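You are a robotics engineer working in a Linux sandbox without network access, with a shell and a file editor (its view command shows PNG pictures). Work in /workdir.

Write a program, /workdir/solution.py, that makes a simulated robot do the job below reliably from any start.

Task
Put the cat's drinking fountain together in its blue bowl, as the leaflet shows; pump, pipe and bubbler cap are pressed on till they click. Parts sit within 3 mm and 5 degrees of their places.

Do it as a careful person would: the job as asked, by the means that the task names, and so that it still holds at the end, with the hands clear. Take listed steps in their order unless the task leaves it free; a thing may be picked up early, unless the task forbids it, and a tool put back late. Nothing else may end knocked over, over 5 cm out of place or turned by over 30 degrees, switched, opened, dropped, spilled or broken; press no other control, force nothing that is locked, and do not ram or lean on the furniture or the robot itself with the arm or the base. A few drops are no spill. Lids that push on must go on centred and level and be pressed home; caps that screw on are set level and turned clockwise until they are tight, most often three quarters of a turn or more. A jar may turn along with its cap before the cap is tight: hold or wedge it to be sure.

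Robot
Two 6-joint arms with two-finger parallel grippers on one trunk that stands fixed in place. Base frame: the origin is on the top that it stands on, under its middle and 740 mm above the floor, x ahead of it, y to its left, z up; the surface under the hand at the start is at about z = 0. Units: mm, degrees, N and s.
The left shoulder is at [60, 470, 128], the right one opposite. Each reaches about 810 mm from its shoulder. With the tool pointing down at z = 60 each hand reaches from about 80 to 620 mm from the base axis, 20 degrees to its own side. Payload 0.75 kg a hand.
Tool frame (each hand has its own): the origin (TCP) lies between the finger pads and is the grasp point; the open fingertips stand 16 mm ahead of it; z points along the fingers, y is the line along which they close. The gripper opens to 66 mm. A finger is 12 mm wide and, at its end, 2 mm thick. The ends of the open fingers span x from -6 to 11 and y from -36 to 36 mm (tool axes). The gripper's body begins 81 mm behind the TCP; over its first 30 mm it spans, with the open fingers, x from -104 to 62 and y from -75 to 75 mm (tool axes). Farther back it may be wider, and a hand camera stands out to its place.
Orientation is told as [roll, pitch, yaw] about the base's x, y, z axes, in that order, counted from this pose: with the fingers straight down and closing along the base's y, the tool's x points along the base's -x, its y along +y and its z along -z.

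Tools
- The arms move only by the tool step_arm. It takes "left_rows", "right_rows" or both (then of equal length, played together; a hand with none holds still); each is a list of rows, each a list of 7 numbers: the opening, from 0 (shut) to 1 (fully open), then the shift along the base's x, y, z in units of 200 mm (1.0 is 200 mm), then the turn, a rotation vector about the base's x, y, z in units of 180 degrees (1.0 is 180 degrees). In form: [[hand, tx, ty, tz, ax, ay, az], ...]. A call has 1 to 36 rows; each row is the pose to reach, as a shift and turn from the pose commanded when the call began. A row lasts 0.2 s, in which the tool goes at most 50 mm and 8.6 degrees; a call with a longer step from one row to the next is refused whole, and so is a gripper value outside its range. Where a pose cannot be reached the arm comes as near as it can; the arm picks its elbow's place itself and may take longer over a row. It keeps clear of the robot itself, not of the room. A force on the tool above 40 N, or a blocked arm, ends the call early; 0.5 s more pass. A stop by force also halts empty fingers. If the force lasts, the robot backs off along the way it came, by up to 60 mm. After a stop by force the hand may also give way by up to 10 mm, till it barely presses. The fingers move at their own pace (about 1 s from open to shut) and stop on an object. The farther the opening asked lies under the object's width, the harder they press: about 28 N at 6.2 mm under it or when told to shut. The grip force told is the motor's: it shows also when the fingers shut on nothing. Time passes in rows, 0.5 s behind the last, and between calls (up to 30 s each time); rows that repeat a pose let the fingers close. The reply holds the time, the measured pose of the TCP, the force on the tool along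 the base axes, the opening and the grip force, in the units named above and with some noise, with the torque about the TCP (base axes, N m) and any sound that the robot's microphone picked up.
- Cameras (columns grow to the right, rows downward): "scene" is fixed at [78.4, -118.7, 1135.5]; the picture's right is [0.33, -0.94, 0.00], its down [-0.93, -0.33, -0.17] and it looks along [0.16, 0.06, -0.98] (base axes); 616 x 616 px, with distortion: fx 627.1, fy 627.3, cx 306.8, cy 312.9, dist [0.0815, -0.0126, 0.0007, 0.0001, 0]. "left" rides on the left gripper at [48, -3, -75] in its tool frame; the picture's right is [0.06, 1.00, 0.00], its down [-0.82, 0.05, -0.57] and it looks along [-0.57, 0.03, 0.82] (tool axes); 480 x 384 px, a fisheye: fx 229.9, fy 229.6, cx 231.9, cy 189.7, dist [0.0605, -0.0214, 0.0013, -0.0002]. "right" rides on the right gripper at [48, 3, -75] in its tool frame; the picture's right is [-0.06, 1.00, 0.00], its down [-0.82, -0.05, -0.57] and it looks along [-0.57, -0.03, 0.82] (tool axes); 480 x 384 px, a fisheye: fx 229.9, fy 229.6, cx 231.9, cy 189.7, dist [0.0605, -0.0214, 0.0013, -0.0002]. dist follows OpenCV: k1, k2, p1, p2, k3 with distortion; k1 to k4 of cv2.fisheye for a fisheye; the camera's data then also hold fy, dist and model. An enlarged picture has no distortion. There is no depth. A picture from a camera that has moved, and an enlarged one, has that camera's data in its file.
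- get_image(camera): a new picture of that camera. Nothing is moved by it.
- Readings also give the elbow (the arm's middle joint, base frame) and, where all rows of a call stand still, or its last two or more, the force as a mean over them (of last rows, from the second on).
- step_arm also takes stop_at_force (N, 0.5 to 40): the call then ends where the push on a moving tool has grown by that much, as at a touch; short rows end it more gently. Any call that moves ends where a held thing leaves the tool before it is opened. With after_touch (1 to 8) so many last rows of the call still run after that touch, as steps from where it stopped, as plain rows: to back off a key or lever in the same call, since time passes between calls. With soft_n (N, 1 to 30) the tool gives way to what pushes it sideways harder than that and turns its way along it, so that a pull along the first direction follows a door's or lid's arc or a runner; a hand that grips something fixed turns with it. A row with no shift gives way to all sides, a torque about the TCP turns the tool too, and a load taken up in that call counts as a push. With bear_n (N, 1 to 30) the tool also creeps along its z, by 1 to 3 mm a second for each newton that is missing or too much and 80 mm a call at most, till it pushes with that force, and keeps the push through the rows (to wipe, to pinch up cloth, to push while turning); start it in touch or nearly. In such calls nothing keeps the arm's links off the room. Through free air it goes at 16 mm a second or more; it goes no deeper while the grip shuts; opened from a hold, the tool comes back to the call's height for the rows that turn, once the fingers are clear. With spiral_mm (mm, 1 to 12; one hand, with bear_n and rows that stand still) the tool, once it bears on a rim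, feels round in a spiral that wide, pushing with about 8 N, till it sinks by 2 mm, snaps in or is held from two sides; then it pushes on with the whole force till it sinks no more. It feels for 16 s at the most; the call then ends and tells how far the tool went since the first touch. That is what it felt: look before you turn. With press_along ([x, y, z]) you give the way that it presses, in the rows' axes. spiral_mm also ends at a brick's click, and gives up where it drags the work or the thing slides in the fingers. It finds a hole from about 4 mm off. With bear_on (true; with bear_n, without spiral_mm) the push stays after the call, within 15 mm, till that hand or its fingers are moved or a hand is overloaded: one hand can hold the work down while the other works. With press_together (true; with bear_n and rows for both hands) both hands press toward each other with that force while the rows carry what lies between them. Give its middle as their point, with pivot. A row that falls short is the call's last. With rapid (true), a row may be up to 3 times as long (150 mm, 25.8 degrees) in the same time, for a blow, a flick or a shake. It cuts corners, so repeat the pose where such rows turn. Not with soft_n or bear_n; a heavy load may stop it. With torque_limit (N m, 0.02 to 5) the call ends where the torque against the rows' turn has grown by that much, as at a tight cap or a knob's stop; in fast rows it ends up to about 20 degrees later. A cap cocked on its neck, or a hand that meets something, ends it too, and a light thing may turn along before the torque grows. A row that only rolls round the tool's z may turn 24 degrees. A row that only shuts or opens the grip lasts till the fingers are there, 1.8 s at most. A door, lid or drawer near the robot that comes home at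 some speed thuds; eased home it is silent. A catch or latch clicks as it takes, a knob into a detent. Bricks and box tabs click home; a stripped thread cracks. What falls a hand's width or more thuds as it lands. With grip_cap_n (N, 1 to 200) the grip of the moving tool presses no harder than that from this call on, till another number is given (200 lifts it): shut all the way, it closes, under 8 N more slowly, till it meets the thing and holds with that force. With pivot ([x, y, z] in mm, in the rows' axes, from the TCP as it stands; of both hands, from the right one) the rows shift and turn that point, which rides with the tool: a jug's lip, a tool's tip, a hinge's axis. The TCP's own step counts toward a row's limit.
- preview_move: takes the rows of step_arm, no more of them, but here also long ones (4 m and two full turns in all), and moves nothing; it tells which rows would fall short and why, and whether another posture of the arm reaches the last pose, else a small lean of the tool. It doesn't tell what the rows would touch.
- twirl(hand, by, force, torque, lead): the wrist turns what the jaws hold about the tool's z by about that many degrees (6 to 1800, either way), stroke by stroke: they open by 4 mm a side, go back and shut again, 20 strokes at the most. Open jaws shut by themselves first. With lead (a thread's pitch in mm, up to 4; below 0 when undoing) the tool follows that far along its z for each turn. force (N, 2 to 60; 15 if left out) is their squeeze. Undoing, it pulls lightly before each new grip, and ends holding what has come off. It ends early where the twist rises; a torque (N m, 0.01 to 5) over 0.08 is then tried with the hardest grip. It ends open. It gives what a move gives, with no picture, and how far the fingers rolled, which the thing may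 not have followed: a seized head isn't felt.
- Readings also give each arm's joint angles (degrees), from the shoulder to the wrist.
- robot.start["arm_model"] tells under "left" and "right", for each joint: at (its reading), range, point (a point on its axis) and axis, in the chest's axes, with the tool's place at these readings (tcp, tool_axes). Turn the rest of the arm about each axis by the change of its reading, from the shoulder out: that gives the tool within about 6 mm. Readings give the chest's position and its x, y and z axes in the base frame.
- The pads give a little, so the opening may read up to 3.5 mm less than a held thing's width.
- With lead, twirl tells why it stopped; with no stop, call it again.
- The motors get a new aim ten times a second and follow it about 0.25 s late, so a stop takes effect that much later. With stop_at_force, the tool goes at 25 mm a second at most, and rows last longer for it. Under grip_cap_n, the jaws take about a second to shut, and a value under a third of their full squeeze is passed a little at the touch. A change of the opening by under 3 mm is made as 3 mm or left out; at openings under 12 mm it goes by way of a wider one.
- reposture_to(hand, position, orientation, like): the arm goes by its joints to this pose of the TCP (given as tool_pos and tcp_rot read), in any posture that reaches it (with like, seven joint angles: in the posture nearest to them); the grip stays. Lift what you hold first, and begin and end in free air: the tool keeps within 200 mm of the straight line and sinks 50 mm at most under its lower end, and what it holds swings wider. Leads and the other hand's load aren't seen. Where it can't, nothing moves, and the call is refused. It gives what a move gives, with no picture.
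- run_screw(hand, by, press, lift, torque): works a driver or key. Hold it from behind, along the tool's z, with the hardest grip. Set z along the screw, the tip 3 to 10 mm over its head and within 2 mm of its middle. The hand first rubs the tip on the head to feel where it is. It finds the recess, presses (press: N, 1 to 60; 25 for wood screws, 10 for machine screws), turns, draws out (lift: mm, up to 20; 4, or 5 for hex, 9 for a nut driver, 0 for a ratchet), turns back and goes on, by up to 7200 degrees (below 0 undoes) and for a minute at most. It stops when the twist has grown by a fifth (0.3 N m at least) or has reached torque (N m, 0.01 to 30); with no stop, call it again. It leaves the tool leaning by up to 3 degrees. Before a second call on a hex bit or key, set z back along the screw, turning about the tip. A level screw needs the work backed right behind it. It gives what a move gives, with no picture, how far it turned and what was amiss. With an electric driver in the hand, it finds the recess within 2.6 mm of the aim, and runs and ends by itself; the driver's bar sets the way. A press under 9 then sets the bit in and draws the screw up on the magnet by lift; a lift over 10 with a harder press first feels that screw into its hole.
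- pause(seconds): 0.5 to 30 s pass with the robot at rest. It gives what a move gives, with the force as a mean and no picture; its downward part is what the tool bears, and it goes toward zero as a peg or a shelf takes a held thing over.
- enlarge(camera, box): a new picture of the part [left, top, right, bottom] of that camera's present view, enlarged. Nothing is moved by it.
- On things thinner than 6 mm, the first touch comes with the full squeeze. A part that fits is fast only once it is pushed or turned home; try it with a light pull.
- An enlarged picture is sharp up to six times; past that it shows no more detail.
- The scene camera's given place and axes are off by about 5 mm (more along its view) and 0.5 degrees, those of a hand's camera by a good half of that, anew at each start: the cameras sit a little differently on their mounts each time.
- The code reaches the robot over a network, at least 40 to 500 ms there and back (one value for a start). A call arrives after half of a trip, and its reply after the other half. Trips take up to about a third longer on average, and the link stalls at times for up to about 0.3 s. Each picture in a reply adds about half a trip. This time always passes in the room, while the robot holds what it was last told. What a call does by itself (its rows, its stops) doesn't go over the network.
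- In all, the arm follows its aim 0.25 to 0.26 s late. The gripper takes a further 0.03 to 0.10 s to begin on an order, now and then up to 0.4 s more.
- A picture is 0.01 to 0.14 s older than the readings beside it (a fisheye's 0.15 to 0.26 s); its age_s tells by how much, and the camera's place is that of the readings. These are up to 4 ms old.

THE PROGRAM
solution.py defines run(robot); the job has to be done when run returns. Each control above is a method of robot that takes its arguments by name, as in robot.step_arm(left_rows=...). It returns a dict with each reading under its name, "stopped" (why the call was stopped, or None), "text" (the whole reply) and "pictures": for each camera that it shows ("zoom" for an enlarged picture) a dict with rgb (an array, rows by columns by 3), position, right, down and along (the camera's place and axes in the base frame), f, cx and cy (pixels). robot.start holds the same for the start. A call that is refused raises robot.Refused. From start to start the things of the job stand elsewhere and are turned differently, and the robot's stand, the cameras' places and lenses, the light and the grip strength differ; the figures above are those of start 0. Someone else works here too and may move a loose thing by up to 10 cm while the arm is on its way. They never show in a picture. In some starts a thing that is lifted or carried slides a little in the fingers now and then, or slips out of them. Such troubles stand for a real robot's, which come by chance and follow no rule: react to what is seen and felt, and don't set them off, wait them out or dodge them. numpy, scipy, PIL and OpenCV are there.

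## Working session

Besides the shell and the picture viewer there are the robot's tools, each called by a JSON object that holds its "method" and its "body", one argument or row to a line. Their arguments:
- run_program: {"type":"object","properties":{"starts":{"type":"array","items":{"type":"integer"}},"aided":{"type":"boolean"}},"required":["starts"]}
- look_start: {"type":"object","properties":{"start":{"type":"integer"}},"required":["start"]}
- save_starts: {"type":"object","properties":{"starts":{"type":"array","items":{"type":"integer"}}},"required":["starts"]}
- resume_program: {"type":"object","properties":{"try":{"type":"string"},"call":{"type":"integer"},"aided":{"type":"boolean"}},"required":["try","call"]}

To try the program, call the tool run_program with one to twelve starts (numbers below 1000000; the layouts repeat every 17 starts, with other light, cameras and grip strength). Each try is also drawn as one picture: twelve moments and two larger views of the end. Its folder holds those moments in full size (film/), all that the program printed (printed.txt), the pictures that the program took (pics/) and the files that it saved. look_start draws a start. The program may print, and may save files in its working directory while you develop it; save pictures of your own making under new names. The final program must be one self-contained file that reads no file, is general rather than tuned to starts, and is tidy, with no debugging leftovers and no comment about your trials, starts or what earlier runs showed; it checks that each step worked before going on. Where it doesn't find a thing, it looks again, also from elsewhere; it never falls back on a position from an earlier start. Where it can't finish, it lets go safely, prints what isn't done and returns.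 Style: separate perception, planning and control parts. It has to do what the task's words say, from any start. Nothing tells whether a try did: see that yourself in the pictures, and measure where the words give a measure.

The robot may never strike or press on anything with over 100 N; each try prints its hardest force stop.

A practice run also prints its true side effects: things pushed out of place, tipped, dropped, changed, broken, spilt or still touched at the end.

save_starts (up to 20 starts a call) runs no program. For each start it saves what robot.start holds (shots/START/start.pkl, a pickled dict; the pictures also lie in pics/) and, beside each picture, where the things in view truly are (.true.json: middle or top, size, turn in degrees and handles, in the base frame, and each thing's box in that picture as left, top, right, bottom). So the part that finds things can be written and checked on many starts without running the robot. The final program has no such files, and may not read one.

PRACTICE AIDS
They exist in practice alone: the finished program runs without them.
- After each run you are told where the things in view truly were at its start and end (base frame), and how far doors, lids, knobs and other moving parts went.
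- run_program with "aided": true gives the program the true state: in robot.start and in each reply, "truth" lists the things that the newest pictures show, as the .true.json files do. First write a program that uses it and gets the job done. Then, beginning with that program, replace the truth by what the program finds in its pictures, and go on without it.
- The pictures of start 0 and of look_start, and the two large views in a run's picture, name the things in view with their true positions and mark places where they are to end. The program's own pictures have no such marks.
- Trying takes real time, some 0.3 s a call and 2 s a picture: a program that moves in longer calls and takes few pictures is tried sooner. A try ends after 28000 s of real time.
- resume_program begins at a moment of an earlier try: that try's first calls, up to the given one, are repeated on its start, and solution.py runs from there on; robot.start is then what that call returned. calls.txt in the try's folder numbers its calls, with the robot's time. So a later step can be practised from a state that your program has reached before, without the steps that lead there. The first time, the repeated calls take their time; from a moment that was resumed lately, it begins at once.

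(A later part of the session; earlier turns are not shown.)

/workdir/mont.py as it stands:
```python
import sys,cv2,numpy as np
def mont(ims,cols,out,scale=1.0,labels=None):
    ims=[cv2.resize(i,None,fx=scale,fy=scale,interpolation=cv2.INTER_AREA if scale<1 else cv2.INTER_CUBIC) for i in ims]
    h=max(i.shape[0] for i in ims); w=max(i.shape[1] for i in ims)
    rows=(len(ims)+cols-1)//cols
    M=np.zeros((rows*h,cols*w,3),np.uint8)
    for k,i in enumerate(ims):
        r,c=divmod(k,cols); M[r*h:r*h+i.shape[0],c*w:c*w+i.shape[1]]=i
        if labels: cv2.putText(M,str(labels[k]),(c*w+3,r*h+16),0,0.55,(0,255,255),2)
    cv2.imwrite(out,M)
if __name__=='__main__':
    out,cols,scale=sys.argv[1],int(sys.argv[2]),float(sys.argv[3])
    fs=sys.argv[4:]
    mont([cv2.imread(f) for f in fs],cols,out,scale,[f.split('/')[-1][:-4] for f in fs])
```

View /workdir/tmp/a.png

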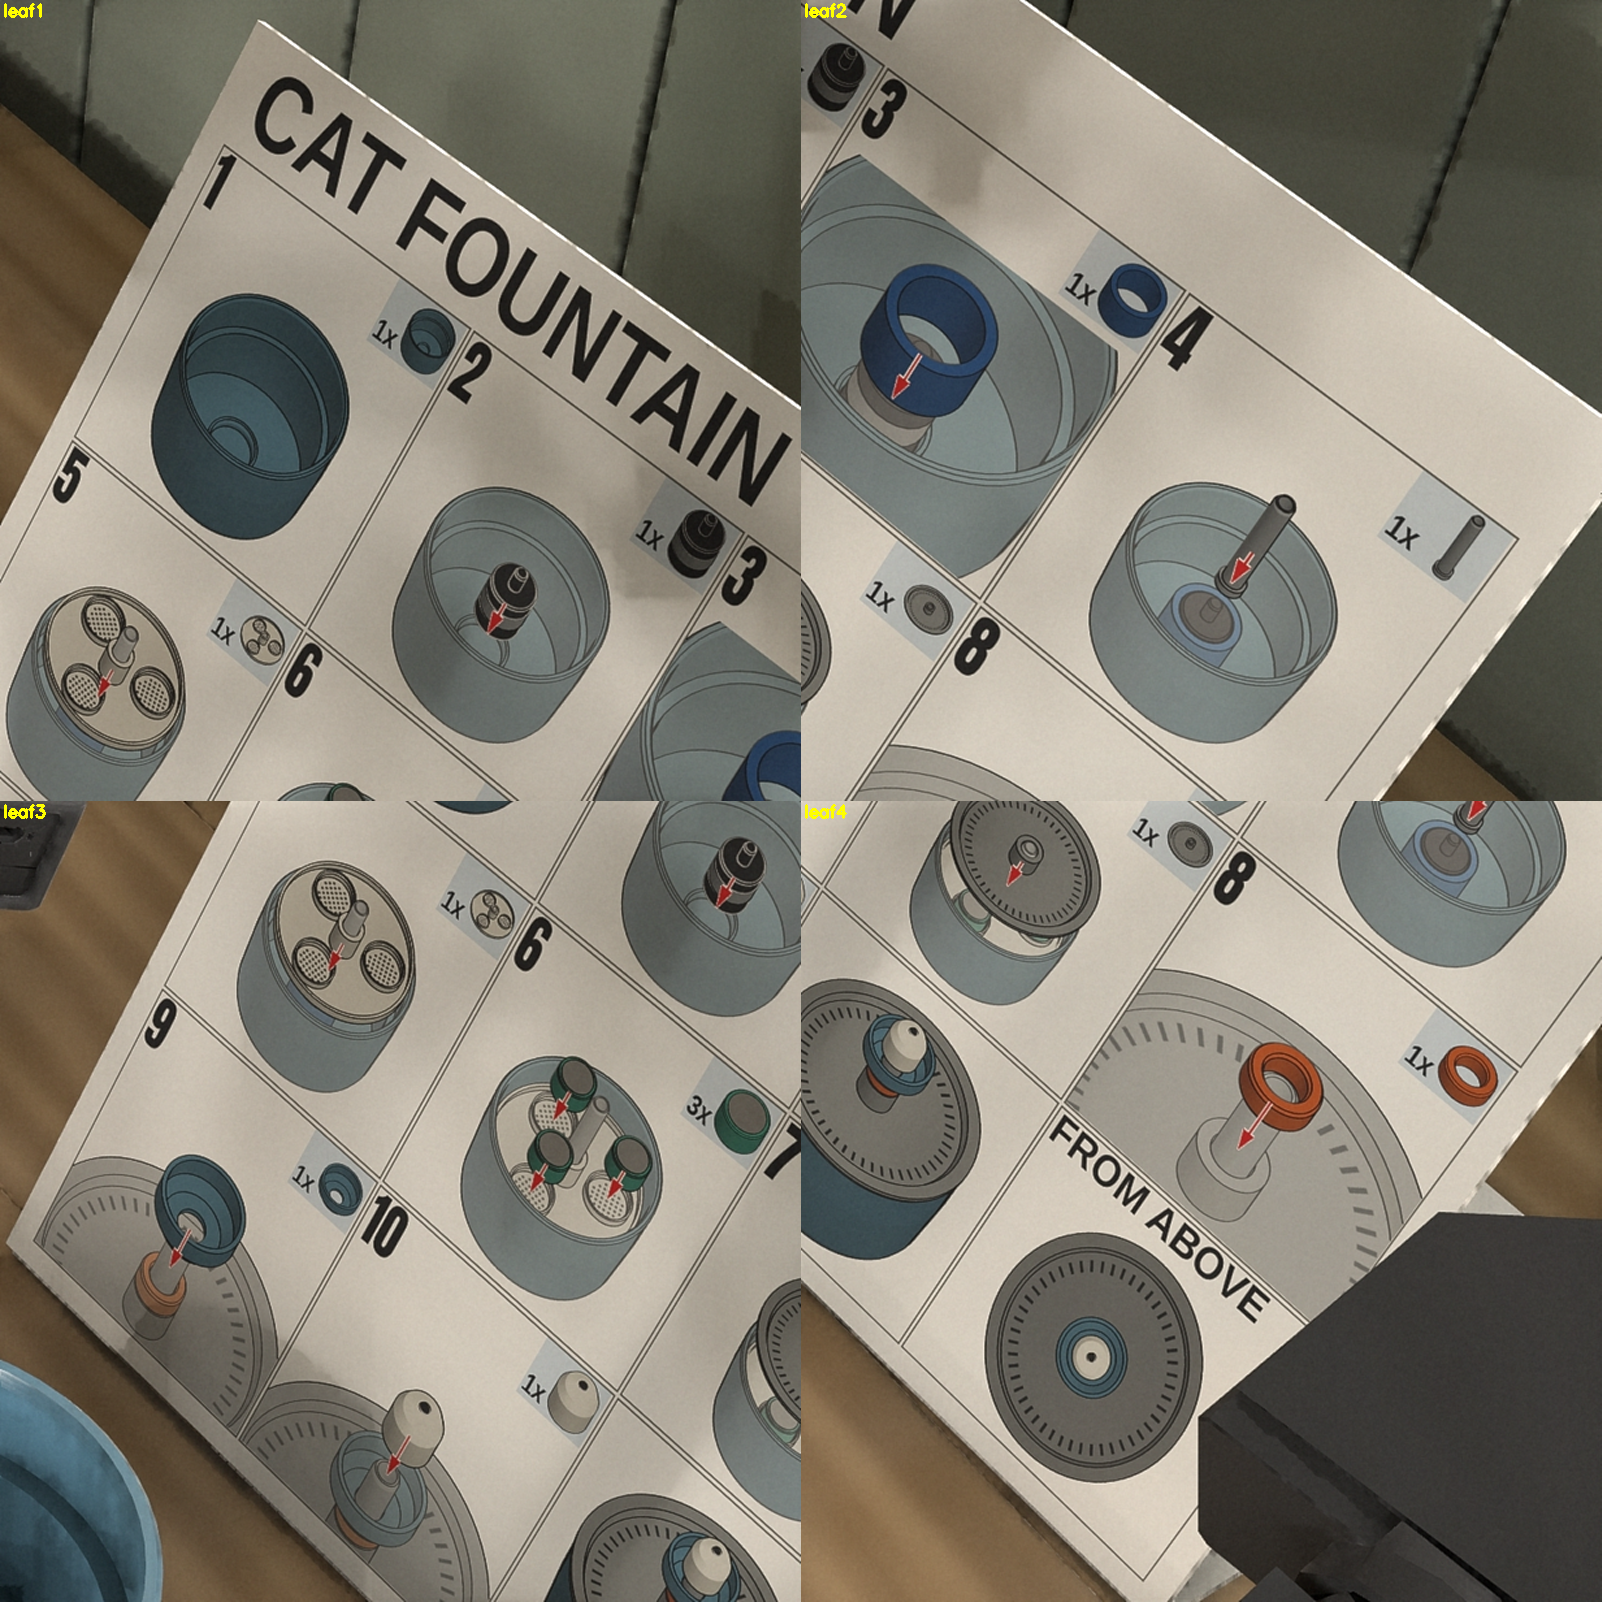

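View /workdir/tmp/b.png

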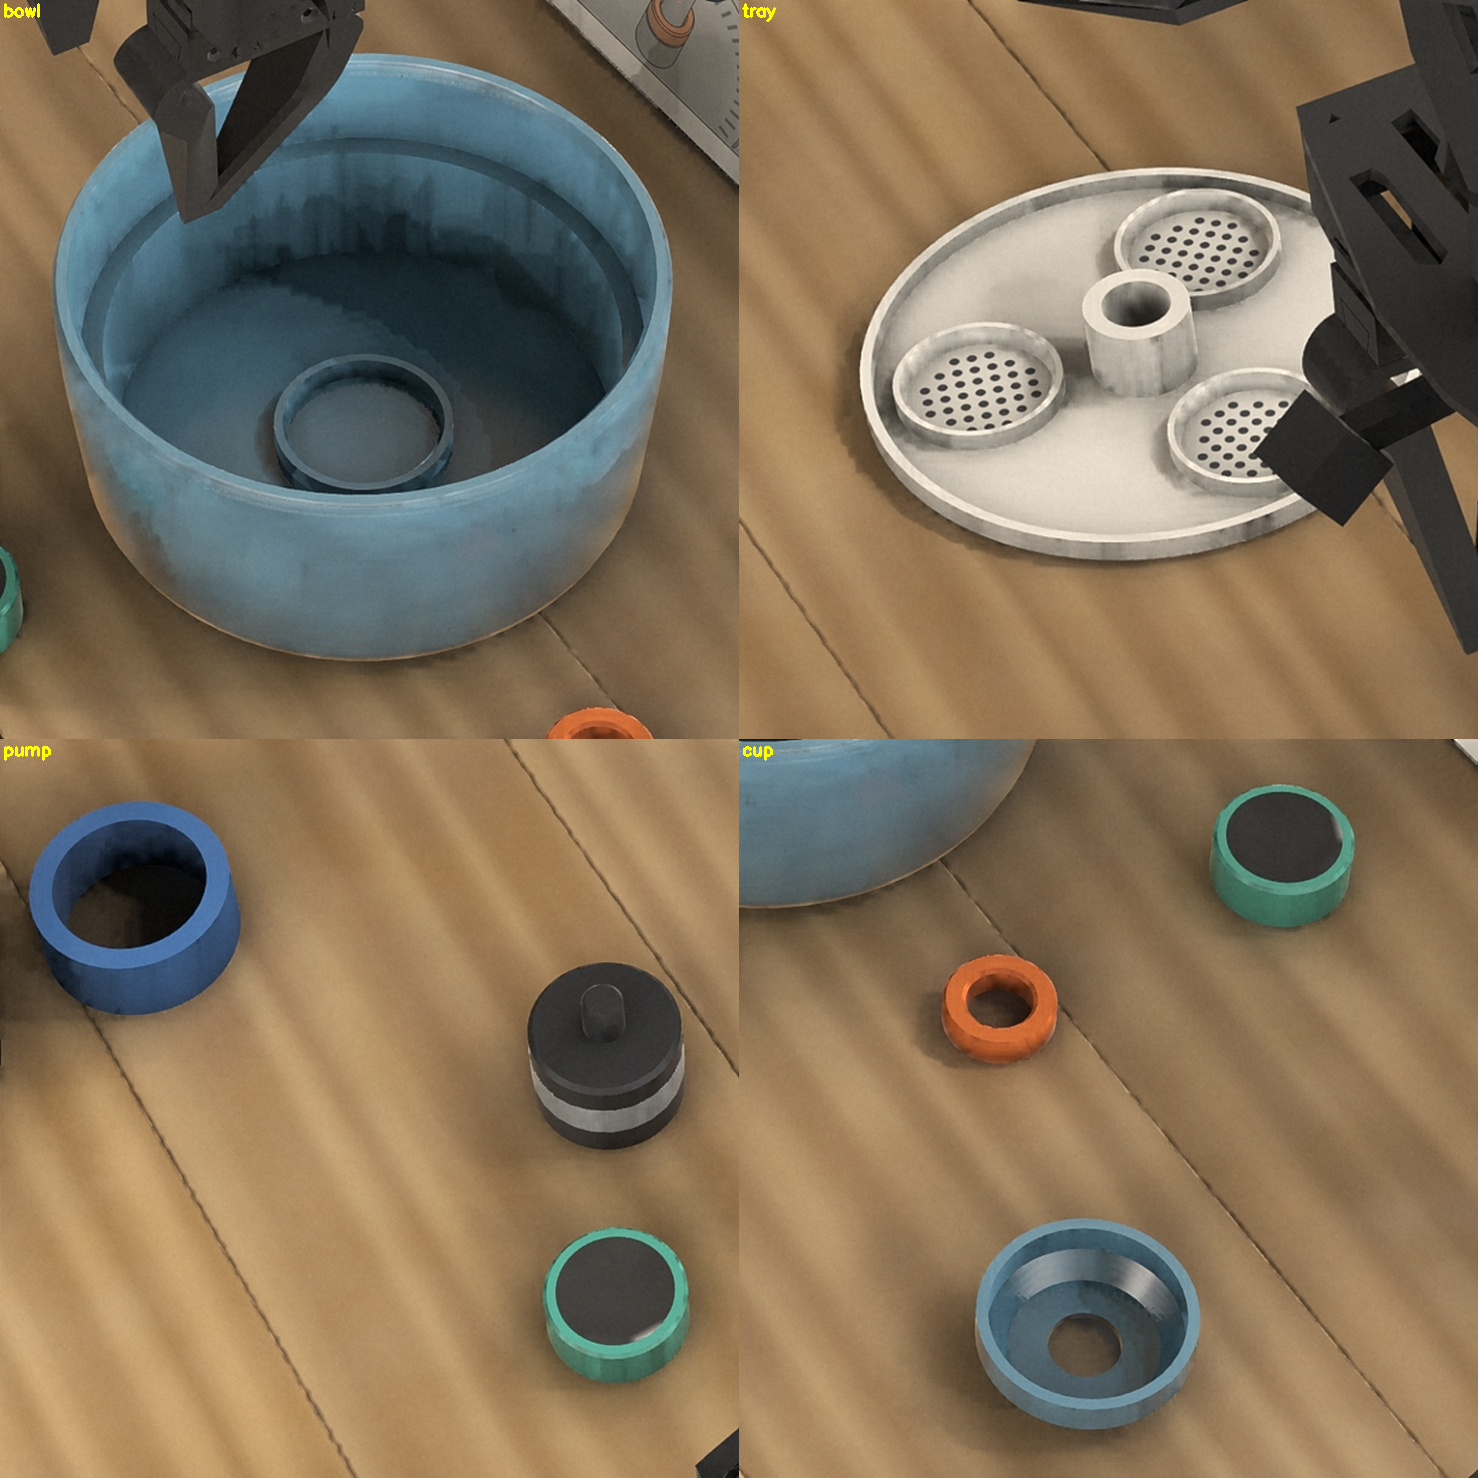

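View /workdir/runs/003_start2/film.png

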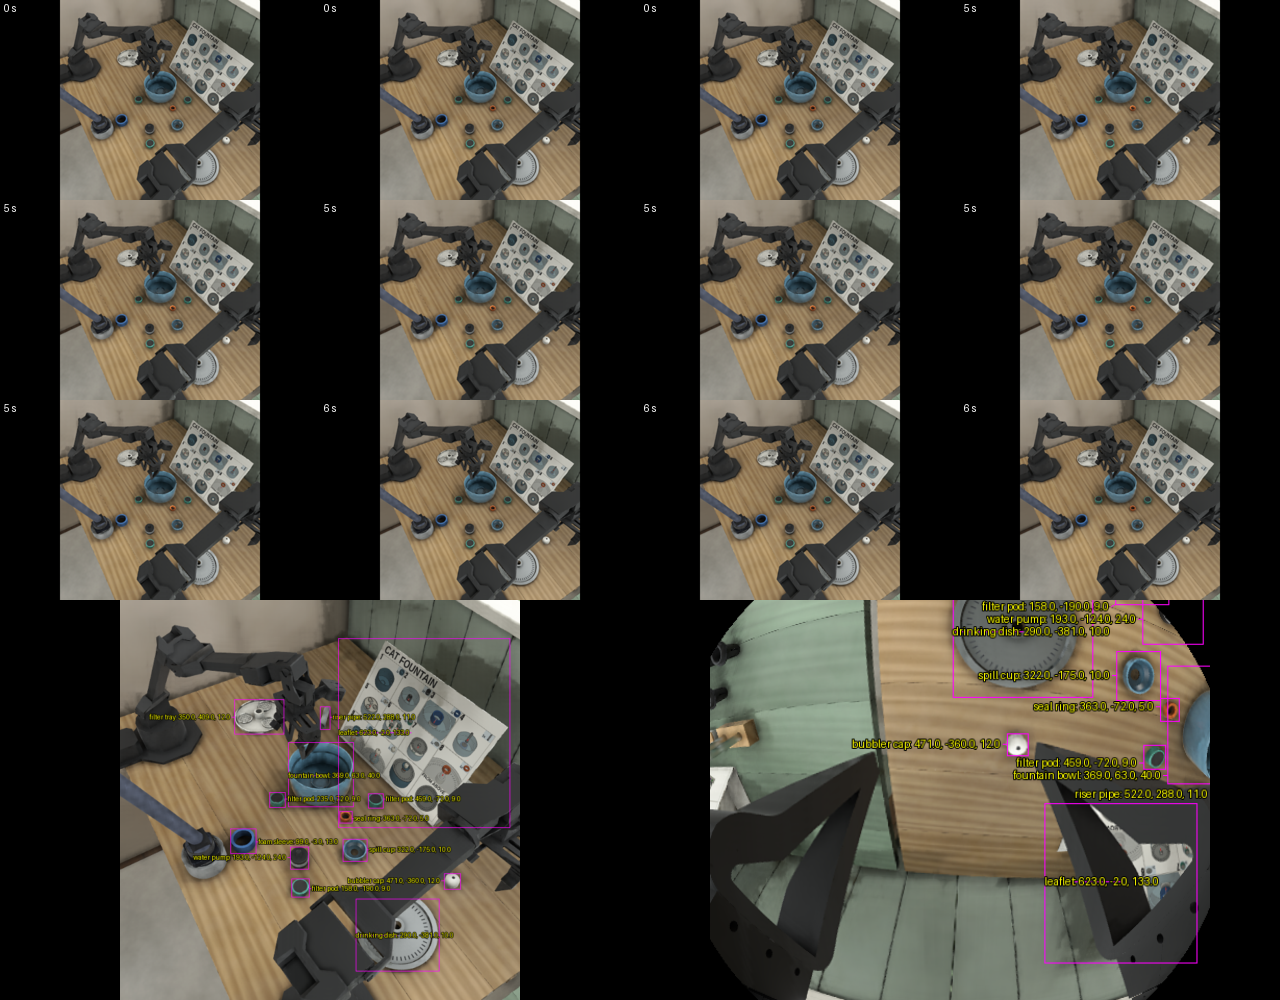

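```bash
cd /workdir; cat > solution.py <<'E'
import numpy as np, cv2, time, os, sys
from scipy.spatial.transform import Rotation as Rot
def run(robot):
    print(os.getcwd(), os.path.exists('/workdir/mont.py'), sys.version, os.cpu_count())
    def go(d,rv=(0,0,0),n=None,g=1.0,hold=0,**k):
        d=np.array(d,float); rv=np.array(rv,float)
        n=n or int(max(1,np.ceil(np.linalg.norm(d)/30),np.ceil(np.linalg.norm(rv)/7)))
        rows=[[g,*(d*(i+1)/n/200),*(rv*(i+1)/n/180)] for i in range(n)]
        rows+=[rows[-1]]*hold
        t=time.time()
        r=robot.step_arm(left_rows=rows,**k)
        print(d,rv,'->',r['time_s'],r['left_tool_pos'],r['left_tcp_rot'],r['left_ft_force'],r['left_joint angles'],r['stopped'],list(r['pictures']),round(time.time()-t,2))
        return r
    r=go([0,0,0]); print(r['text']); print(r.keys())
    go([-60,0,-40])
    go([0,0,0],n=3)
    for ax in range(3):
        for s in (1,-1):
            for i in range(8):
                d=np.zeros(3); d[ax]=s*1.5
                go(d)
    t=time.time(); r=robot.get_image(camera='left'); print(r['text'],time.time()-t)
    t=time.time(); r=robot.enlarge(camera='left',box=[140,20,340,220]); print(r['text'],time.time()-t,r['pictures']['zoom']['rgb'].shape, {k:v for k,v in r['pictures']['zoom'].items() if k!='rgb'})
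    r=robot.preview_move(left_rows=[[1,1.0,-0.5,0,0,0,0]]); print(r['text'])
    r=robot.pause(seconds=2); print(r['text'])
E
```

```text
(no output)
```

{"method": "run_program", "body": {
  "starts": [0]
}}

```text
start 0: the program ran to its end; ended at 62 s after 55 calls; force stops 0; side effects: none; picture: runs/004_start0/film.png
truly, at the start (base frame, mm): fountain bowl middle [309.0, -8.0, 40.0], turned -1.0 degrees; foam sleeve middle [103.0, 91.0, 13.0], turned 89.0 degrees; filter tray middle [221.0, 360.0, 12.0], turned -175.0 degrees; filter pod middle [196.0, -155.0, 9.0], turned 98.0 degrees; filter pod middle [182.0, 43.0, 9.0], turned -168.0 degrees; filter pod middle [450.0, -90.0, 9.0], turned 67.0 degrees; drinking dish middle [399.0, -339.0, 10.0], turned -88.0 degrees; seal ring middle [415.0, 176.0, 5.0], turned -77.0 degrees; spill cup middle [641.0, -314.0, 10.0], turned 92.0 degrees; water pump middle [266.0, 154.0, 24.0], turned -53.0 degrees; riser pipe middle [477.0, 323.0, 11.0], turned -141.0 degrees; bubbler cap middle [255.0, -160.0, 12.0], turned 3.0 degrees; leaflet middle [618.0, 4.0, 133.0], turned -88.0 degrees
truly, at the end (base frame, mm): fountain bowl middle [309.0, -8.0, 40.0], turned -1.0 degrees; foam sleeve middle [103.0, 91.0, 13.0], turned 89.0 degrees; filter tray middle [221.0, 360.0, 12.0], turned -175.0 degrees; filter pod middle [196.0, -155.0, 9.0], turned 98.0 degrees; filter pod middle [182.0, 43.0, 9.0], turned -168.0 degrees; filter pod middle [450.0, -90.0, 9.0], turned 67.0 degrees; drinking dish middle [399.0, -339.0, 10.0], turned -88.0 degrees; seal ring middle [415.0, 176.0, 5.0], turned -77.0 degrees; spill cup middle [641.0, -314.0, 10.0], turned 92.0 degrees; water pump middle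 [266.0, 154.0, 24.0], turned -53.0 degrees; riser pipe middle [477.0, 323.0, 11.0], turned -141.0 degrees; bubbler cap middle [255.0, -160.0, 12.0], turned 3.0 degrees; leaflet middle [618.0, 4.0, 133.0], turned -88.0 degrees
02.5] [1.1, 0.5, -0.5] [-2.5, 7.0, -2.9] [61.9, 28.1, 0.0, 54.8, -0.1, 98.3, 61.3] None [] 0.8
[ 0.   0.  -1.5] [0. 0. 0.] -> 49.5 [290.3, 39.7, 202.8] [1.0, 0.4, -0.5] [-0.7, 2.2, 0.2] [61.9, 28.2, 0.0, 54.5, -0.1, 98.4, 61.3] None [] 0.71
[ 0.   0.  -1.5] [0. 0. 0.] -> 50.6 [290.5, 39.2, 202.6] [0.8, 0.3, -0.5] [-2.0, 2.3, 0.6] [61.9, 28.2, 0.0, 54.5, -0.1, 98.2, 61.3] None [] 1.29
[ 0.   0.  -1.5] [0. 0. 0.] -> 51.7 [291.0, 38.3, 201.5] [0.7, 0.2, -0.6] [1.5, -1.5, 2.8] [61.9, 28.2, 0.0, 54.7, -0.1, 97.8, 61.3] None [] 0.82
[ 0.   0.  -1.5] [0. 0. 0.] -> 52.9 [291.1, 38.2, 199.8] [0.7, 0.3, -0.6] [2.3, -1.0, 2.1] [61.9, 28.2, 0.0, 55.1, -0.1, 97.5, 61.3] None [] 0.81
[ 0.   0.  -1.5] [0. 0. 0.] -> 54.0 [290.6, 38.7, 195.3] [1.0, 0.4, -0.6] [1.7, -3.3, 2.0] [61.9, 28.2, 0.0, 55.9, -0.1, 97.0, 61.3] None [] 0.79
[ 0.   0.  -1.5] [0. 0. 0.] -> 55.1 [290.7, 38.3, 193.7] [1.0, 0.4, -0.6] [2.1, -3.5, 1.9] [61.9, 28.2, 0.0, 56.2, -0.1, 96.7, 61.3] None [] 0.72
[ 0.   0.  -1.5] [0. 0. 0.] -> 56.2 [290.4, 38.9, 189.7] [1.2, 0.5, -0.6] [2.8, -5.1, 2.3] [61.9, 28.2, 0.0, 56.9, -0.1, 96.1, 61.3] None [] 1.18
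[ 0.   0.  -1.5] [0. 0. 0.] -> 57.3 [290.6, 38.5, 188.6] [1.1, 0.5, -0.6] [2.8, -4.5, 2.2] [61.9, 28.2, 0.0, 57.2, -0.1, 95.8, 61.3] None [] 0.71
taken 1.1830806732177734
1.88 times; it has an f, cx and cy of its own 1.2602884769439697 (480, 480, 3) {'position': array([243.7,  34.8, 264.5]), 'right': array([-0.0496,  0.9986,  0.0191]), 'down': array([0.8221, 0.0299, 0.5685]), 'along': array([ 0.5672,  0.0438, -0.8224]), 'f': 431.1, 'cx': 217.4, 'cy': 415.6, 'age_s': 0.218}
left hand would fall short: row 1 (row 1: the arm is stretched; short by 159.0 mm and 0.0 degrees; no clear posture reaches the last pose from here)
time_s: 61.8
left_tool_pos: [290.4, 38.6, 188.4]
left_tcp_rot: [1.1, 0.5, -0.6]
left_ft_force: [0.4, -1.9, 1.2]
left_mean force: [1.48, -2.18, 0.98]
left_wrist_torque: [0.03, 0.03, -0.06]
left_finger_gap: 66.0
left_gripper_force: 0.1
left_joint angles: [61.9, 28.2, 0.0, 57.2, -0.1, 95.8, 61.3]
left_elbow: [150.9, 299.0, 363.9]
right_tool_pos: [327.2, -259.4, 265.9]
right_tcp_rot: [-0.6, 1.1, 0.2]
right_ft_force: [-0.5, -0.2, 0.6]
right_mean force: [-0.07, 0.18, 0.14]
right_wrist_torque: [-0.04, 0.03, -0.04]
right_finger_gap: 66.0
right_gripper_force: 0.2
right_joint angles: [38.1, -2.5, 0.0, 85.7, 0.2, 98.0, 37.9]
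right_elbow: [96.9, -441.0, 430.0]
chest position: [-0.1, 0.0, 128.1]
chest axes: [[1.0, 0.0, 0.0], [0.0, 1.0, 0.0], [0.0, 0.0, 1.0]]
```

```bash
cd /workdir; d=$(ls -d runs/* | tail -1); cut -c1-220 $d/printed.txt; ls $d/pics | wc -l; head -5 $d/calls.txt
```

```text
/workdir/runs/004_start0 True 3.13.15 (main, Aug  5 2026, 12:25:43) [GCC 15.3.0] 2
[0. 0. 0.] [0. 0. 0.] -> 1.0 [350.6, 37.2, 228.2] [1.1, 0.7, -0.5] [-0.2, -0.1, -0.1] [56.1, 46.7, 0.0, 16.0, 0.0, 118.6, 55.6] None [] 0.76
time_s: 1.0
left_tool_pos: [350.6, 37.2, 228.2]
left_tcp_rot: [1.1, 0.7, -0.5]
left_ft_force: [-0.2, -0.1, -0.1]
left_mean force: [-0.09, 0.19, -0.31]
left_wrist_torque: [0.01, 0.06, 0.02]
left_finger_gap: 66.0
left_gripper_force: 0.1
left_joint angles: [56.1, 46.7, 0.0, 16.0, 0.0, 118.6, 55.6]
left_elbow: [204.7, 255.0, 290.1]
right_tool_pos: [327.5, -259.0, 266.1]
right_tcp_rot: [-0.7, 1.0, 0.2]
right_ft_force: [0.7, 0.1, 0.8]
right_mean force: [0.19, 0.72, 0.74]
right_wrist_torque: [-0.06, -0.02, -0.01]
right_finger_gap: 66.0
right_gripper_force: 0.0
right_joint angles: [38.2, -2.4, 0.0, 85.6, 0.1, 98.0, 37.9]
right_elbow: [96.9, -441.0, 430.0]
left joints allow a turn about the tool's z of: [230.0, -120.0]
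chest position: [-0.1, 0.0, 128.1]
chest axes: [[1.0, 0.0, 0.0], [0.0, 1.0, 0.0], [0.0, 0.0, 1.0]]
dict_keys(['stopped', 'text', 'time_s', 'left_tool_pos', 'left_tcp_rot', 'left_ft_force', 'left_mean force', 'left_wrist_torque', 'left_finger_gap', 'left_gripper_force', 'left_joint angles', 'left_elbow', 'right_tool_po
[-60.   0. -40.] [0. 0. 0.] -> 2.5 [290.1, 37.2, 183.1] [1.7, 0.9, -0.8] [4.9, -7.6, 1.8] [62.0, 29.1, 0.0, 56.9, 0.0, 96.0, 61.2] None [] 1.27
[0. 0. 0.] [0. 0. 0.] -> 4.0 [289.8, 37.6, 182.8] [1.7, 0.9, -0.7] [3.9, -7.7, 2.2] [62.0, 28.9, 0.0, 57.1, 0.0, 95.9, 61.2] None [] 1.23
[1.5 0.  0. ] [0. 0. 0.] -> 5.1 [289.8, 37.7, 182.9] [1.7, 0.9, -0.7] [3.8, -7.4, 1.6] [62.0, 28.9, 0.0, 57.2, 0.0, 95.9, 61.2] None [] 0.98
[1.5 0.  0. ] [0. 0. 0.] -> 6.2 [290.1, 37.8, 182.9] [1.7, 0.9, -0.7] [-0.4, -0.8, -1.5] [62.0, 28.9, 0.0, 57.2, 0.0, 95.9, 61.2] None [] 1.33
[1.5 0.  0. ] [0. 0. 0.] -> 7.3 [291.2, 38.7, 184.3] [1.7, 0.9, -0.5] [-1.2, 2.3, -2.9] [61.8, 28.8, 0.0, 57.0, 0.0, 96.1, 61.2] None [] 0.87
[1.5 0.  0. ] [0. 0. 0.] -> 8.4 [292.6, 38.8, 185.7] [1.5, 0.8, -0.4] [-3.1, 4.2, -2.1] [61.7, 28.8, 0.0, 56.8, 0.0, 96.1, 61.2] None [] 0.7
[1.5 0.  0. ] [0. 0. 0.] -> 9.5 [294.2, 39.1, 186.6] [1.4, 0.7, -0.4] [-2.6, 4.6, -3.0] [61.5, 28.8, 0.0, 56.6, 0.0, 96.2, 61.0] None [] 0.93
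[1.5 0.  0. ] [0. 0. 0.] -> 10.7 [295.2, 39.2, 187.9] [1.3, 0.6, -0.4] [-3.6, 5.7, -2.8] [61.4, 28.8, 0.0, 56.3, 0.0, 96.3, 60.9] None [] 0.96
[1.5 0.  0. ] [0. 0. 0.] -> 11.8 [296.5, 39.7, 189.5] [1.2, 0.6, -0.4] [-3.7, 5.4, -2.6] [61.2, 28.8, 0.0, 56.0, 0.0, 96.5, 60.8] None [] 1.31
[1.5 0.  0. ] [0. 0. 0.] -> 12.8 [298.0, 39.9, 190.0] [1.1, 0.5, -0.4] [-4.7, 7.6, -2.6] [61.1, 28.9, 0.0, 55.8, 0.0, 96.5, 60.6] None [] 0.9
[-1.5  0.   0. ] [0. 0. 0.] -> 14.0 [298.4, 39.4, 190.3] [1.0, 0.5, -0.4] [-1.5, 0.4, 0.0] [61.1, 29.0, 0.0, 55.5, 0.0, 96.6, 60.6] None [] 0.7
[-1.5  0.   0. ] [0. 0. 0.] -> 15.1 [298.5, 39.2, 190.3] [1.0, 0.5, -0.4] [-1.4, 0.1, 0.4] [61.0, 29.0, 0.0, 55.5, 0.0, 96.6, 60.6] None [] 0.72
[-1.5  0.   0. ] [0. 0. 0.] -> 16.2 [298.7, 39.2, 189.3] [1.0, 0.5, -0.4] [1.8, -2.9, 0.7] [61.1, 29.0, 0.0, 55.7, 0.0, 96.4, 60.6] None [] 0.64
[-1.5  0.   0. ] [0. 0. 0.] -> 17.3 [298.6, 39.2, 189.3] [1.0, 0.5, -0.4] [1.7, -2.3, 0.9] [61.1, 29.0, 0.0, 55.7, 0.0, 96.4, 60.6] None [] 1.2
[-1.5  0.   0. ] [0. 0. 0.] -> 18.5 [296.3, 39.1, 186.7] [1.3, 0.6, -0.6] [2.7, -5.0, 1.3] [61.3, 29.0, 0.0, 56.2, 0.0, 96.2, 60.7] None [] 0.79
[-1.5  0.   0. ] [0. 0. 0.] -> 19.6 [295.2, 39.2, 185.7] [1.5, 0.7, -0.5] [3.6, -6.6, 2.0] [61.4, 29.0, 0.0, 56.4, 0.0, 96.2, 60.8] None [] 0.76
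[-1.5  0.   0. ] [0. 0. 0.] -> 20.7 [294.2, 38.4, 184.7] [1.5, 0.7, -0.5] [3.8, -6.7, 3.0] [61.5, 29.0, 0.0, 56.6, 0.0, 96.0, 60.9] None [] 0.99
[-1.5  0.   0. ] [0. 0. 0.] -> 21.8 [292.9, 38.7, 182.9] [1.7, 0.8, -0.5] [3.8, -8.2, 2.8] [61.7, 29.0, 0.0, 57.0, 0.0, 95.9, 61.1] None [] 0.96
[0.  1.5 0. ] [0. 0. 0.] -> 22.9 [292.2, 39.6, 182.7] [1.7, 0.9, -0.5] [5.3, -7.7, 1.4] [61.7, 28.7, 0.0, 57.5, 0.0, 95.7, 61.1] None [] 1.28
[0.  1.5 0. ] [0. 0. 0.] -> 24.0 [291.6, 40.7, 183.4] [1.7, 0.9, -0.5] [4.8, -8.4, 2.0] [61.7, 28.4, 0.0, 57.9, 0.0, 95.7, 61.1] None [] 0.87
[0.  1.5 0. ] [0. 0. 0.] -> 25.1 [290.9, 41.8, 182.8] [1.7, 0.9, -0.5] [4.3, -8.2, 1.9] [61.7, 28.1, 0.0, 58.5, 0.0, 95.4, 61.1] None [] 0.62
[0.  1.5 0. ] [0. 0. 0.] -> 26.2 [290.3, 42.8, 183.2] [1.7, 0.8, -0.5] [4.9, -8.0, 2.4] [61.7, 27.8, 0.0, 59.0, -0.1, 95.2, 61.1] None [] 0.6
[0.  1.5 0. ] [0. 0. 0.] -> 27.3 [289.9, 44.0, 183.2] [1.7, 0.8, -0.5] [4.4, -8.1, 1.0] [61.7, 27.5, 0.0, 59.4, -0.1, 95.0, 61.1] None [] 0.88
[0.  1.5 0. ] [0. 0. 0.] -> 28.4 [289.3, 45.4, 182.9] [1.7, 0.8, -0.5] [4.8, -7.7, 1.8] [61.7, 27.1, 0.0, 60.2, -0.1, 94.7, 61.1] None [] 1.2
[0.  1.5 0. ] [0. 0. 0.] -> 29.5 [288.7, 46.1, 183.4] [1.7, 0.8, -0.5] [4.3, -8.4, 1.2] [61.7, 26.8, 0.0, 60.4, -0.1, 94.6, 61.1] None [] 0.75
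[0.  1.5 0. ] [0. 0. 0.] -> 30.6 [287.9, 47.8, 182.7] [1.7, 0.8, -0.5] [3.1, -7.5, 1.9] [61.7, 26.3, 0.0, 61.3, -0.1, 94.2, 61.1] None [] 0.83
[ 0.  -1.5  0. ] [0. 0. 0.] -> 31.8 [287.8, 48.1, 182.8] [1.7, 0.8, -0.5] [1.1, -1.5, -1.1] [61.7, 26.3, 0.0, 61.4, -0.1, 94.2, 61.1] None [] 0.89
[ 0.  -1.5  0. ] [0. 0. 0.] -> 32.9 [287.7, 48.3, 184.5] [1.7, 0.8, -0.5] [-0.8, 2.6, -3.3] [61.7, 26.3, 0.0, 61.1, -0.1, 94.5, 61.1] None [] 0.9
[ 0.  -1.5  0. ] [0. 0. 0.] -> 34.0 [288.2, 47.7, 186.9] [1.4, 0.7, -0.5] [-1.6, 4.2, -3.0] [61.6, 26.3, 0.0, 60.7, -0.1, 94.6, 61.1] None [] 1.29
[ 0.  -1.5  0. ] [0. 0. 0.] -> 35.1 [288.8, 46.5, 190.4] [1.1, 0.5, -0.5] [-2.9, 5.9, -2.6] [61.6, 26.3, 0.0, 60.0, -0.1, 95.0, 61.1] None [] 0.89
[ 0.  -1.5  0. ] [0. 0. 0.] -> 36.2 [289.3, 45.3, 191.4] [1.1, 0.5, -0.5] [-3.7, 6.3, -2.9] [61.7, 26.5, 0.0, 59.4, -0.1, 95.3, 61.1] None [] 0.85
[ 0.  -1.5  0. ] [0. 0. 0.] -> 37.3 [289.9, 44.3, 191.4] [1.0, 0.5, -0.5] [-4.5, 7.0, -2.6] [61.7, 26.8, 0.0, 58.9, -0.1, 95.4, 61.1] None [] 0.68
[ 0.  -1.5  0. ] [0. 0. 0.] -> 38.4 [290.3, 42.7, 191.3] [1.0, 0.4, -0.5] [-3.6, 7.1, -3.9] [61.7, 27.3, 0.0, 58.2, -0.1, 95.7, 61.1] None [] 0.63
[ 0.  -1.5  0. ] [0. 0. 0.] -> 39.5 [290.2, 41.0, 191.5] [1.0, 0.4, -0.5] [-3.1, 5.7, -2.3] [61.8, 27.6, 0.0, 57.7, -0.1, 95.9, 61.2] None [] 1.25
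[0.  0.  1.5] [0. 0. 0.] -> 40.6 [290.2, 40.7, 192.4] [1.0, 0.4, -0.5] [-3.4, 7.0, -4.3] [61.8, 27.7, 0.0, 57.3, -0.1, 96.1, 61.3] None [] 0.85
[0.  0.  1.5] [0. 0. 0.] -> 41.7 [289.8, 40.9, 193.5] [1.1, 0.5, -0.5] [-3.3, 8.0, -2.6] [61.9, 27.7, 0.0, 57.0, -0.1, 96.5, 61.3] None [] 0.72
[0.  0.  1.5] [0. 0. 0.] -> 42.8 [290.0, 40.7, 195.7] [1.1, 0.5, -0.5] [-3.8, 7.2, -3.1] [61.9, 27.8, 0.0, 56.5, -0.1, 96.8, 61.3] None [] 0.76
[0.  0.  1.5] [0. 0. 0.] -> 43.9 [290.1, 40.3, 196.9] [1.1, 0.5, -0.5] [-3.1, 7.6, -3.3] [61.9, 27.9, 0.0, 56.2, -0.1, 97.1, 61.3] None [] 0.62
[0.  0.  1.5] [0. 0. 0.] -> 45.0 [290.0, 40.8, 197.3] [1.2, 0.5, -0.5] [-3.3, 7.1, -2.0] [61.9, 27.9, 0.0, 56.0, -0.1, 97.4, 61.3] None [] 1.23
[0.  0.  1.5] [0. 0. 0.] -> 46.1 [289.8, 40.8, 198.2] [1.1, 0.5, -0.5] [-4.1, 7.3, -2.9] [61.9, 27.9, 0.0, 55.8, -0.1, 97.6, 61.3] None [] 0.92
[0.  0.  1.5] [0. 0. 0.] -> 47.2 [290.1, 40.3, 201.7] [1.0, 0.4, -0.5] [-3.5, 6.8, -3.2] [61.9, 28.0, 0.0, 55.0, -0.1, 98.1, 61.3] None [] 0.73
[0.  0.  1.5] [0. 0. 0.] -> 48.4 [289.8, 40.5, 202.5] [1.1, 0.5, -0.5] [-2.5, 7.0, -2.9] [61.9, 28.1, 0.0, 54.8, -0.1, 98.3, 61.3] None [] 0.8
[ 0.   0.  -1.5] [0. 0. 0.] -> 49.5 [290.3, 39.7, 202.8] [1.0, 0.4, -0.5] [-0.7, 2.2, 0.2] [61.9, 28.2, 0.0, 54.5, -0.1, 98.4, 61.3] None [] 0.71
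[ 0.   0.  -1.5] [0. 0. 0.] -> 50.6 [290.5, 39.2, 202.6] [0.8, 0.3, -0.5] [-2.0, 2.3, 0.6] [61.9, 28.2, 0.0, 54.5, -0.1, 98.2, 61.3] None [] 1.29
[ 0.   0.  -1.5] [0. 0. 0.] -> 51.7 [291.0, 38.3, 201.5] [0.7, 0.2, -0.6] [1.5, -1.5, 2.8] [61.9, 28.2, 0.0, 54.7, -0.1, 97.8, 61.3] None [] 0.82
[ 0.   0.  -1.5] [0. 0. 0.] -> 52.9 [291.1, 38.2, 199.8] [0.7, 0.3, -0.6] [2.3, -1.0, 2.1] [61.9, 28.2, 0.0, 55.1, -0.1, 97.5, 61.3] None [] 0.81
[ 0.   0.  -1.5] [0. 0. 0.] -> 54.0 [290.6, 38.7, 195.3] [1.0, 0.4, -0.6] [1.7, -3.3, 2.0] [61.9, 28.2, 0.0, 55.9, -0.1, 97.0, 61.3] None [] 0.79
[ 0.   0.  -1.5] [0. 0. 0.] -> 55.1 [290.7, 38.3, 193.7] [1.0, 0.4, -0.6] [2.1, -3.5, 1.9] [61.9, 28.2, 0.0, 56.2, -0.1, 96.7, 61.3] None [] 0.72
[ 0.   0.  -1.5] [0. 0. 0.] -> 56.2 [290.4, 38.9, 189.7] [1.2, 0.5, -0.6] [2.8, -5.1, 2.3] [61.9, 28.2, 0.0, 56.9, -0.1, 96.1, 61.3] None [] 1.18
[ 0.   0.  -1.5] [0. 0. 0.] -> 57.3 [290.6, 38.5, 188.6] [1.1, 0.5, -0.6] [2.8, -4.5, 2.2] [61.9, 28.2, 0.0, 57.2, -0.1, 95.8, 61.3] None [] 0.71
taken 1.1830806732177734
1.88 times; it has an f, cx and cy of its own 1.2602884769439697 (480, 480, 3) {'position': array([243.7,  34.8, 264.5]), 'right': array([-0.0496,  0.9986,  0.0191]), 'down': array([0.8221, 0.0299, 0.5685]), 'along': arr
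left hand would fall short: row 1 (row 1: the arm is stretched; short by 159.0 mm and 0.0 degrees; no clear posture reaches the last pose from here)
time_s: 61.8
left_tool_pos: [290.4, 38.6, 188.4]
left_tcp_rot: [1.1, 0.5, -0.6]
left_ft_force: [0.4, -1.9, 1.2]
left_mean force: [1.48, -2.18, 0.98]
left_wrist_torque: [0.03, 0.03, -0.06]
left_finger_gap: 66.0
left_gripper_force: 0.1
left_joint angles: [61.9, 28.2, 0.0, 57.2, -0.1, 95.8, 61.3]
left_elbow: [150.9, 299.0, 363.9]
right_tool_pos: [327.2, -259.4, 265.9]
right_tcp_rot: [-0.6, 1.1, 0.2]
right_ft_force: [-0.5, -0.2, 0.6]
right_mean force: [-0.07, 0.18, 0.14]
right_wrist_torque: [-0.04, 0.03, -0.04]
right_finger_gap: 66.0
right_gripper_force: 0.2
right_joint angles: [38.1, -2.5, 0.0, 85.7, 0.2, 98.0, 37.9]
right_elbow: [96.9, -441.0, 430.0]
chest position: [-0.1, 0.0, 128.1]
chest axes: [[1.0, 0.0, 0.0], [0.0, 1.0, 0.0], [0.0, 0.0, 1.0]]
10
1 1.0 s step_arm
2 2.5 s step_arm
3 4.0 s step_arm
4 5.1 s step_arm
5 6.2 s step_arm
```

```bash
cd /workdir; mkdir -p dev; cp mont.py dev/; cat > dev/base.py <<'E'
import numpy as np, cv2, pickle, json
from scipy.spatial.transform import Rotation as Rot
R0=np.diag([-1.,1.,-1.])
class Cam:
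    def __init__(s,p):
        s.pos=np.array(p['position'],float)
        R=np.array([p['right'],p['down'],p['along']],float).T
        u,_,v=np.linalg.svd(R); s.R=u@v
        s.fx=p['f']; s.fy=p.get('fy',p['f']); s.cx=p['cx']; s.cy=p['cy']
        s.model=p.get('model','pinhole'); s.dist=np.array(p.get('dist',[0]*5),float)
        s.rgb=p.get('rgb')
    def proj_c(s,P):
        x,y,z=P[...,0],P[...,1],P[...,2]
        if s.model=='fisheye':
            r=np.hypot(x,y)+1e-9; th=np.arctan2(r,z); t2=th*th; k=s.dist
            d=th*(1+t2*(k[0]+t2*(k[1]+t2*(k[2]+t2*k[3]))))/r
            a,b=x*d,y*d
        else:
            a,b=x/z,y/z
            if s.model=='radial':
                k1,k2,p1,p2,k3=s.dist; r2=a*a+b*b; f=1+r2*(k1+r2*(k2+r2*k3))
                a,b=a*f+2*p1*a*b+p2*(r2+2*a*a), b*f+p1*(r2+2*b*b)+2*p2*a*b
        return np.stack([s.fx*a+s.cx,s.fy*b+s.cy],-1)
    def proj(s,P): return s.proj_c((np.asarray(P,float)-s.pos)@s.R)
def load(path):
    p=json.load(open(path+'.json')); p['rgb']=cv2.imread(path+'.png')[...,::-1].copy(); return p
def pose_of(r,side):
    return np.array(r[side+'_tool_pos'],float), Rot.from_euler('xyz',r[side+'_tcp_rot'],degrees=True).as_matrix()@R0
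def rows_to(d,rv,g=1.0,step=40,hold=0):
    d=np.array(d,float); rv=np.array(rv,float)
    n=int(max(1,np.ceil(np.linalg.norm(d)/step),np.ceil(np.linalg.norm(rv)/8)))
    rows=[[g,*(d*(i+1)/n/200),*(rv*(i+1)/n/180)] for i in range(n)]
    return rows+[rows[-1]]*hold
def move(robot,last,side,p,R,g=1.0,**k):
    p0,Ra=pose_of(last,side)
    rv=Rot.from_matrix(R@Ra.T).as_rotvec(degrees=True)
    return robot.step_arm(**{side+'_rows':rows_to(np.array(p)-p0,rv,g)},**k)
def orient(heading,tilt=0,spin=0):
    # tool down, camera on the side opposite to heading; tilt leans the fingers toward the heading
    return Rot.from_euler('z',heading,degrees=True).as_matrix()@Rot.from_euler('y',-tilt,degrees=True).as_matrix()@Rot.from_euler('z',spin,degrees=True).as_matrix()@R0
E
cat > solution.py <<'E'
import sys; sys.path.insert(0,'/workdir/dev')
from base import *
def run(robot):
    r=robot.start
    T={}
    for i,t in enumerate(r['truth']): T[t['name'].split()[-1]+str(tuple(t['centre']))]=t
    r=move(robot,r,'left',[380,500,300],orient(0))
    r=move(robot,r,'right',[330,-680,300],orient(-30))
    r=robot.get_image(camera='scene')
    c=Cam(r['pictures']['scene']); out=[]
    seen=set()
    for t in r['truth']:
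        n=t['name'].split()[-1]
        if n=='leaflet' or n in seen: continue
        seen.add(n)
        uv=c.proj(t['centre']); h=max(52,0.62*max(t['size'])*c.fx/np.linalg.norm(c.pos-t['centre']))
        uv=np.clip(uv,h,615-h)
        z=robot.enlarge(camera='scene',box=[float(v) for v in (uv[0]-h,uv[1]-h,uv[0]+h,uv[1]+h)])['pictures']['zoom']
        out.append((t,z))
    pickle.dump(out,open('zooms.pkl','wb'))
E
```

```text
(no output)
```

{"method": "run_program", "body": {
  "starts": [16,11,14],
  "aided": true
}}

```text
start 16: the program ran to its end; ended at 12 s after 15 calls; force stops 0; side effects: none; picture: runs/005_start16/film.png
truly, at the start (base frame, mm): fountain bowl middle [319.0, 40.0, 40.0], turned -97.0 degrees; foam sleeve middle [137.0, 26.0, 13.0], turned 72.0 degrees; filter tray middle [311.0, 438.0, 12.0], turned -118.0 degrees; filter pod middle [244.0, -108.0, 9.0], turned -10.0 degrees; filter pod middle [189.0, 279.0, 9.0], turned -148.0 degrees; filter pod middle [311.0, -109.0, 9.0], turned -63.0 degrees; drinking dish middle [308.0, -259.0, 10.0], turned 2.0 degrees; seal ring middle [378.0, 272.0, 5.0], turned 6.0 degrees; spill cup middle [497.0, -272.0, 10.0], turned 15.0 degrees; water pump middle [258.0, 239.0, 24.0], turned -78.0 degrees; riser pipe middle [543.0, 361.0, 11.0], turned -126.0 degrees; bubbler cap middle [402.0, -121.0, 12.0], turned 111.0 degrees; leaflet middle [574.0, 52.0, 133.0], turned -91.0 degrees
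truly, at the end (base frame, mm): fountain bowl middle [319.0, 40.0, 40.0], turned -97.0 degrees; foam sleeve middle [137.0, 26.0, 13.0], turned 72.0 degrees; filter tray middle [311.0, 438.0, 12.0], turned -118.0 degrees; filter pod middle [244.0, -108.0, 9.0], turned -10.0 degrees; filter pod middle [189.0, 279.0, 9.0], turned -148.0 degrees; filter pod middle [311.0, -109.0, 9.0], turned -63.0 degrees; drinking dish middle [308.0, -259.0, 10.0], turned 2.0 degrees; seal ring middle [378.0, 272.0, 5.0], turned 6.0 degrees; spill cup middle [497.0, -272.0, 10.0], turned 15.0 degrees; water pump middle [258.0, 239.0, 24.0], turned -78.0 degrees; riser pipe middle [543.0, 361.0, 11.0], turned -126.0 degrees; bubbler cap middle [402.0, -121.0, 12.0], turned 111.0 degrees; net pot middle [273.0, -832.0, 27.0], turned -90.0 degrees; net pot middle [195.0, -840.0, 27.0], turned -90.0 degrees; net pot middle [351.0, -899.0, 27.0], turned -90.0 degrees; net pot middle [273.0, -907.0, 27.0], turned -90.0 degrees

start 11: the program ran to its end; ended at 8 s after 13 calls; force stops 0; side effects: none; picture: runs/005_start11/film.png
truly, at the start (base frame, mm): fountain bowl middle [248.0, 80.0, 40.0], turned -90.0 degrees; foam sleeve middle [52.0, 156.0, 13.0], turned 2.0 degrees; filter tray middle [313.0, 421.0, 12.0], turned -103.0 degrees; filter pod middle [100.0, 58.0, 9.0], turned -88.0 degrees; filter pod middle [267.0, -61.0, 9.0], turned -20.0 degrees; filter pod middle [529.0, -201.0, 9.0], turned -45.0 degrees; drinking dish middle [133.0, -230.0, 10.0], turned 134.0 degrees; seal ring middle [303.0, 247.0, 5.0], turned 124.0 degrees; spill cup middle [382.0, -175.0, 10.0], turned -82.0 degrees; water pump middle [185.0, 223.0, 24.0], turned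 135.0 degrees; riser pipe middle [404.0, 101.0, 11.0], turned 105.0 degrees; bubbler cap middle [453.0, -195.0, 12.0], turned 22.0 degrees; leaflet middle [553.0, 72.0, 133.0], turned -92.0 degrees
truly, at the end (base frame, mm): fountain bowl middle [248.0, 80.0, 40.0], turned -90.0 degrees; foam sleeve middle [52.0, 156.0, 13.0], turned 2.0 degrees; filter tray middle [313.0, 421.0, 12.0], turned -103.0 degrees; filter pod middle [100.0, 58.0, 9.0], turned -88.0 degrees; filter pod middle [267.0, -61.0, 9.0], turned -20.0 degrees; filter pod middle [529.0, -201.0, 9.0], turned -45.0 degrees; drinking dish middle [133.0, -230.0, 10.0], turned 134.0 degrees; seal ring middle [303.0, 247.0, 5.0], turned 124.0 degrees; spill cup middle [382.0, -175.0, 10.0], turned -82.0 degrees; water pump middle [185.0, 223.0, 24.0], turned 135.0 degrees; riser pipe middle [404.0, 101.0, 11.0], turned 105.0 degrees; bubbler cap middle [453.0, -195.0, 12.0], turned 22.0 degrees; net pot middle [223.0, -832.0, 27.0], turned -90.0 degrees; net pot middle [301.0, -899.0, 27.0], turned -90.0 degrees; parts block middle [395.0, -875.0, 16.0], turned -90.0 degrees; net pot middle [145.0, -840.0, 27.0], turned -90.0 degrees

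start 14: the program ran to its end; ended at 15 s after 15 calls; force stops 0; side effects: none; picture: runs/005_start14/film.png
truly, at the start (base frame, mm): fountain bowl middle [305.0, 80.0, 40.0], turned -90.0 degrees; foam sleeve middle [408.0, 223.0, 13.0], turned -172.0 degrees; filter tray middle [264.0, 389.0, 12.0], turned 153.0 degrees; filter pod middle [236.0, -52.0, 9.0], turned 20.0 degrees; filter pod middle [128.0, 99.0, 9.0], turned 86.0 degrees; filter pod middle [448.0, -286.0, 9.0], turned 104.0 degrees; drinking dish middle [272.0, -317.0, 10.0], turned 35.0 degrees; seal ring middle [407.0, 410.0, 5.0], turned -99.0 degrees; spill cup middle [388.0, -118.0, 10.0], turned -83.0 degrees; water pump middle [128.0, 183.0, 24.0], turned 43.0 degrees; riser pipe middle [222.0, 205.0, 11.0], turned -179.0 degrees; bubbler cap middle [452.0, -212.0, 12.0], turned -153.0 degrees; leaflet middle [572.0, 165.0, 133.0], turned -89.0 degrees
truly, at the end (base frame, mm): fountain bowl middle [305.0, 80.0, 40.0], turned -90.0 degrees; foam sleeve middle [408.0, 223.0, 13.0], turned -172.0 degrees; filter tray middle [264.0, 389.0, 12.0], turned 153.0 degrees; filter pod middle [236.0, -52.0, 9.0], turned 20.0 degrees; filter pod middle [128.0, 99.0, 9.0], turned 86.0 degrees; filter pod middle [448.0, -286.0, 9.0], turned 104.0 degrees; drinking dish middle [272.0, -317.0, 10.0], turned 35.0 degrees; seal ring middle [407.0, 410.0, 5.0], turned -99.0 degrees; spill cup middle [388.0, -118.0, 10.0], turned -83.0 degrees; water pump middle [128.0, 183.0, 24.0], turned 43.0 degrees; riser pipe middle [222.0, 205.0, 11.0], turned -179.0 degrees; bubbler cap middle [452.0, -212.0, 12.0], turned -153.0 degrees; net pot middle [273.0, -832.0, 27.0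], turned -90.0 degrees; net pot middle [195.0, -840.0, 27.0], turned -90.0 degrees; net pot middle [351.0, -899.0, 27.0], turned -90.0 degrees; net pot middle [273.0, -907.0, 27.0], turned -90.0 degrees
```

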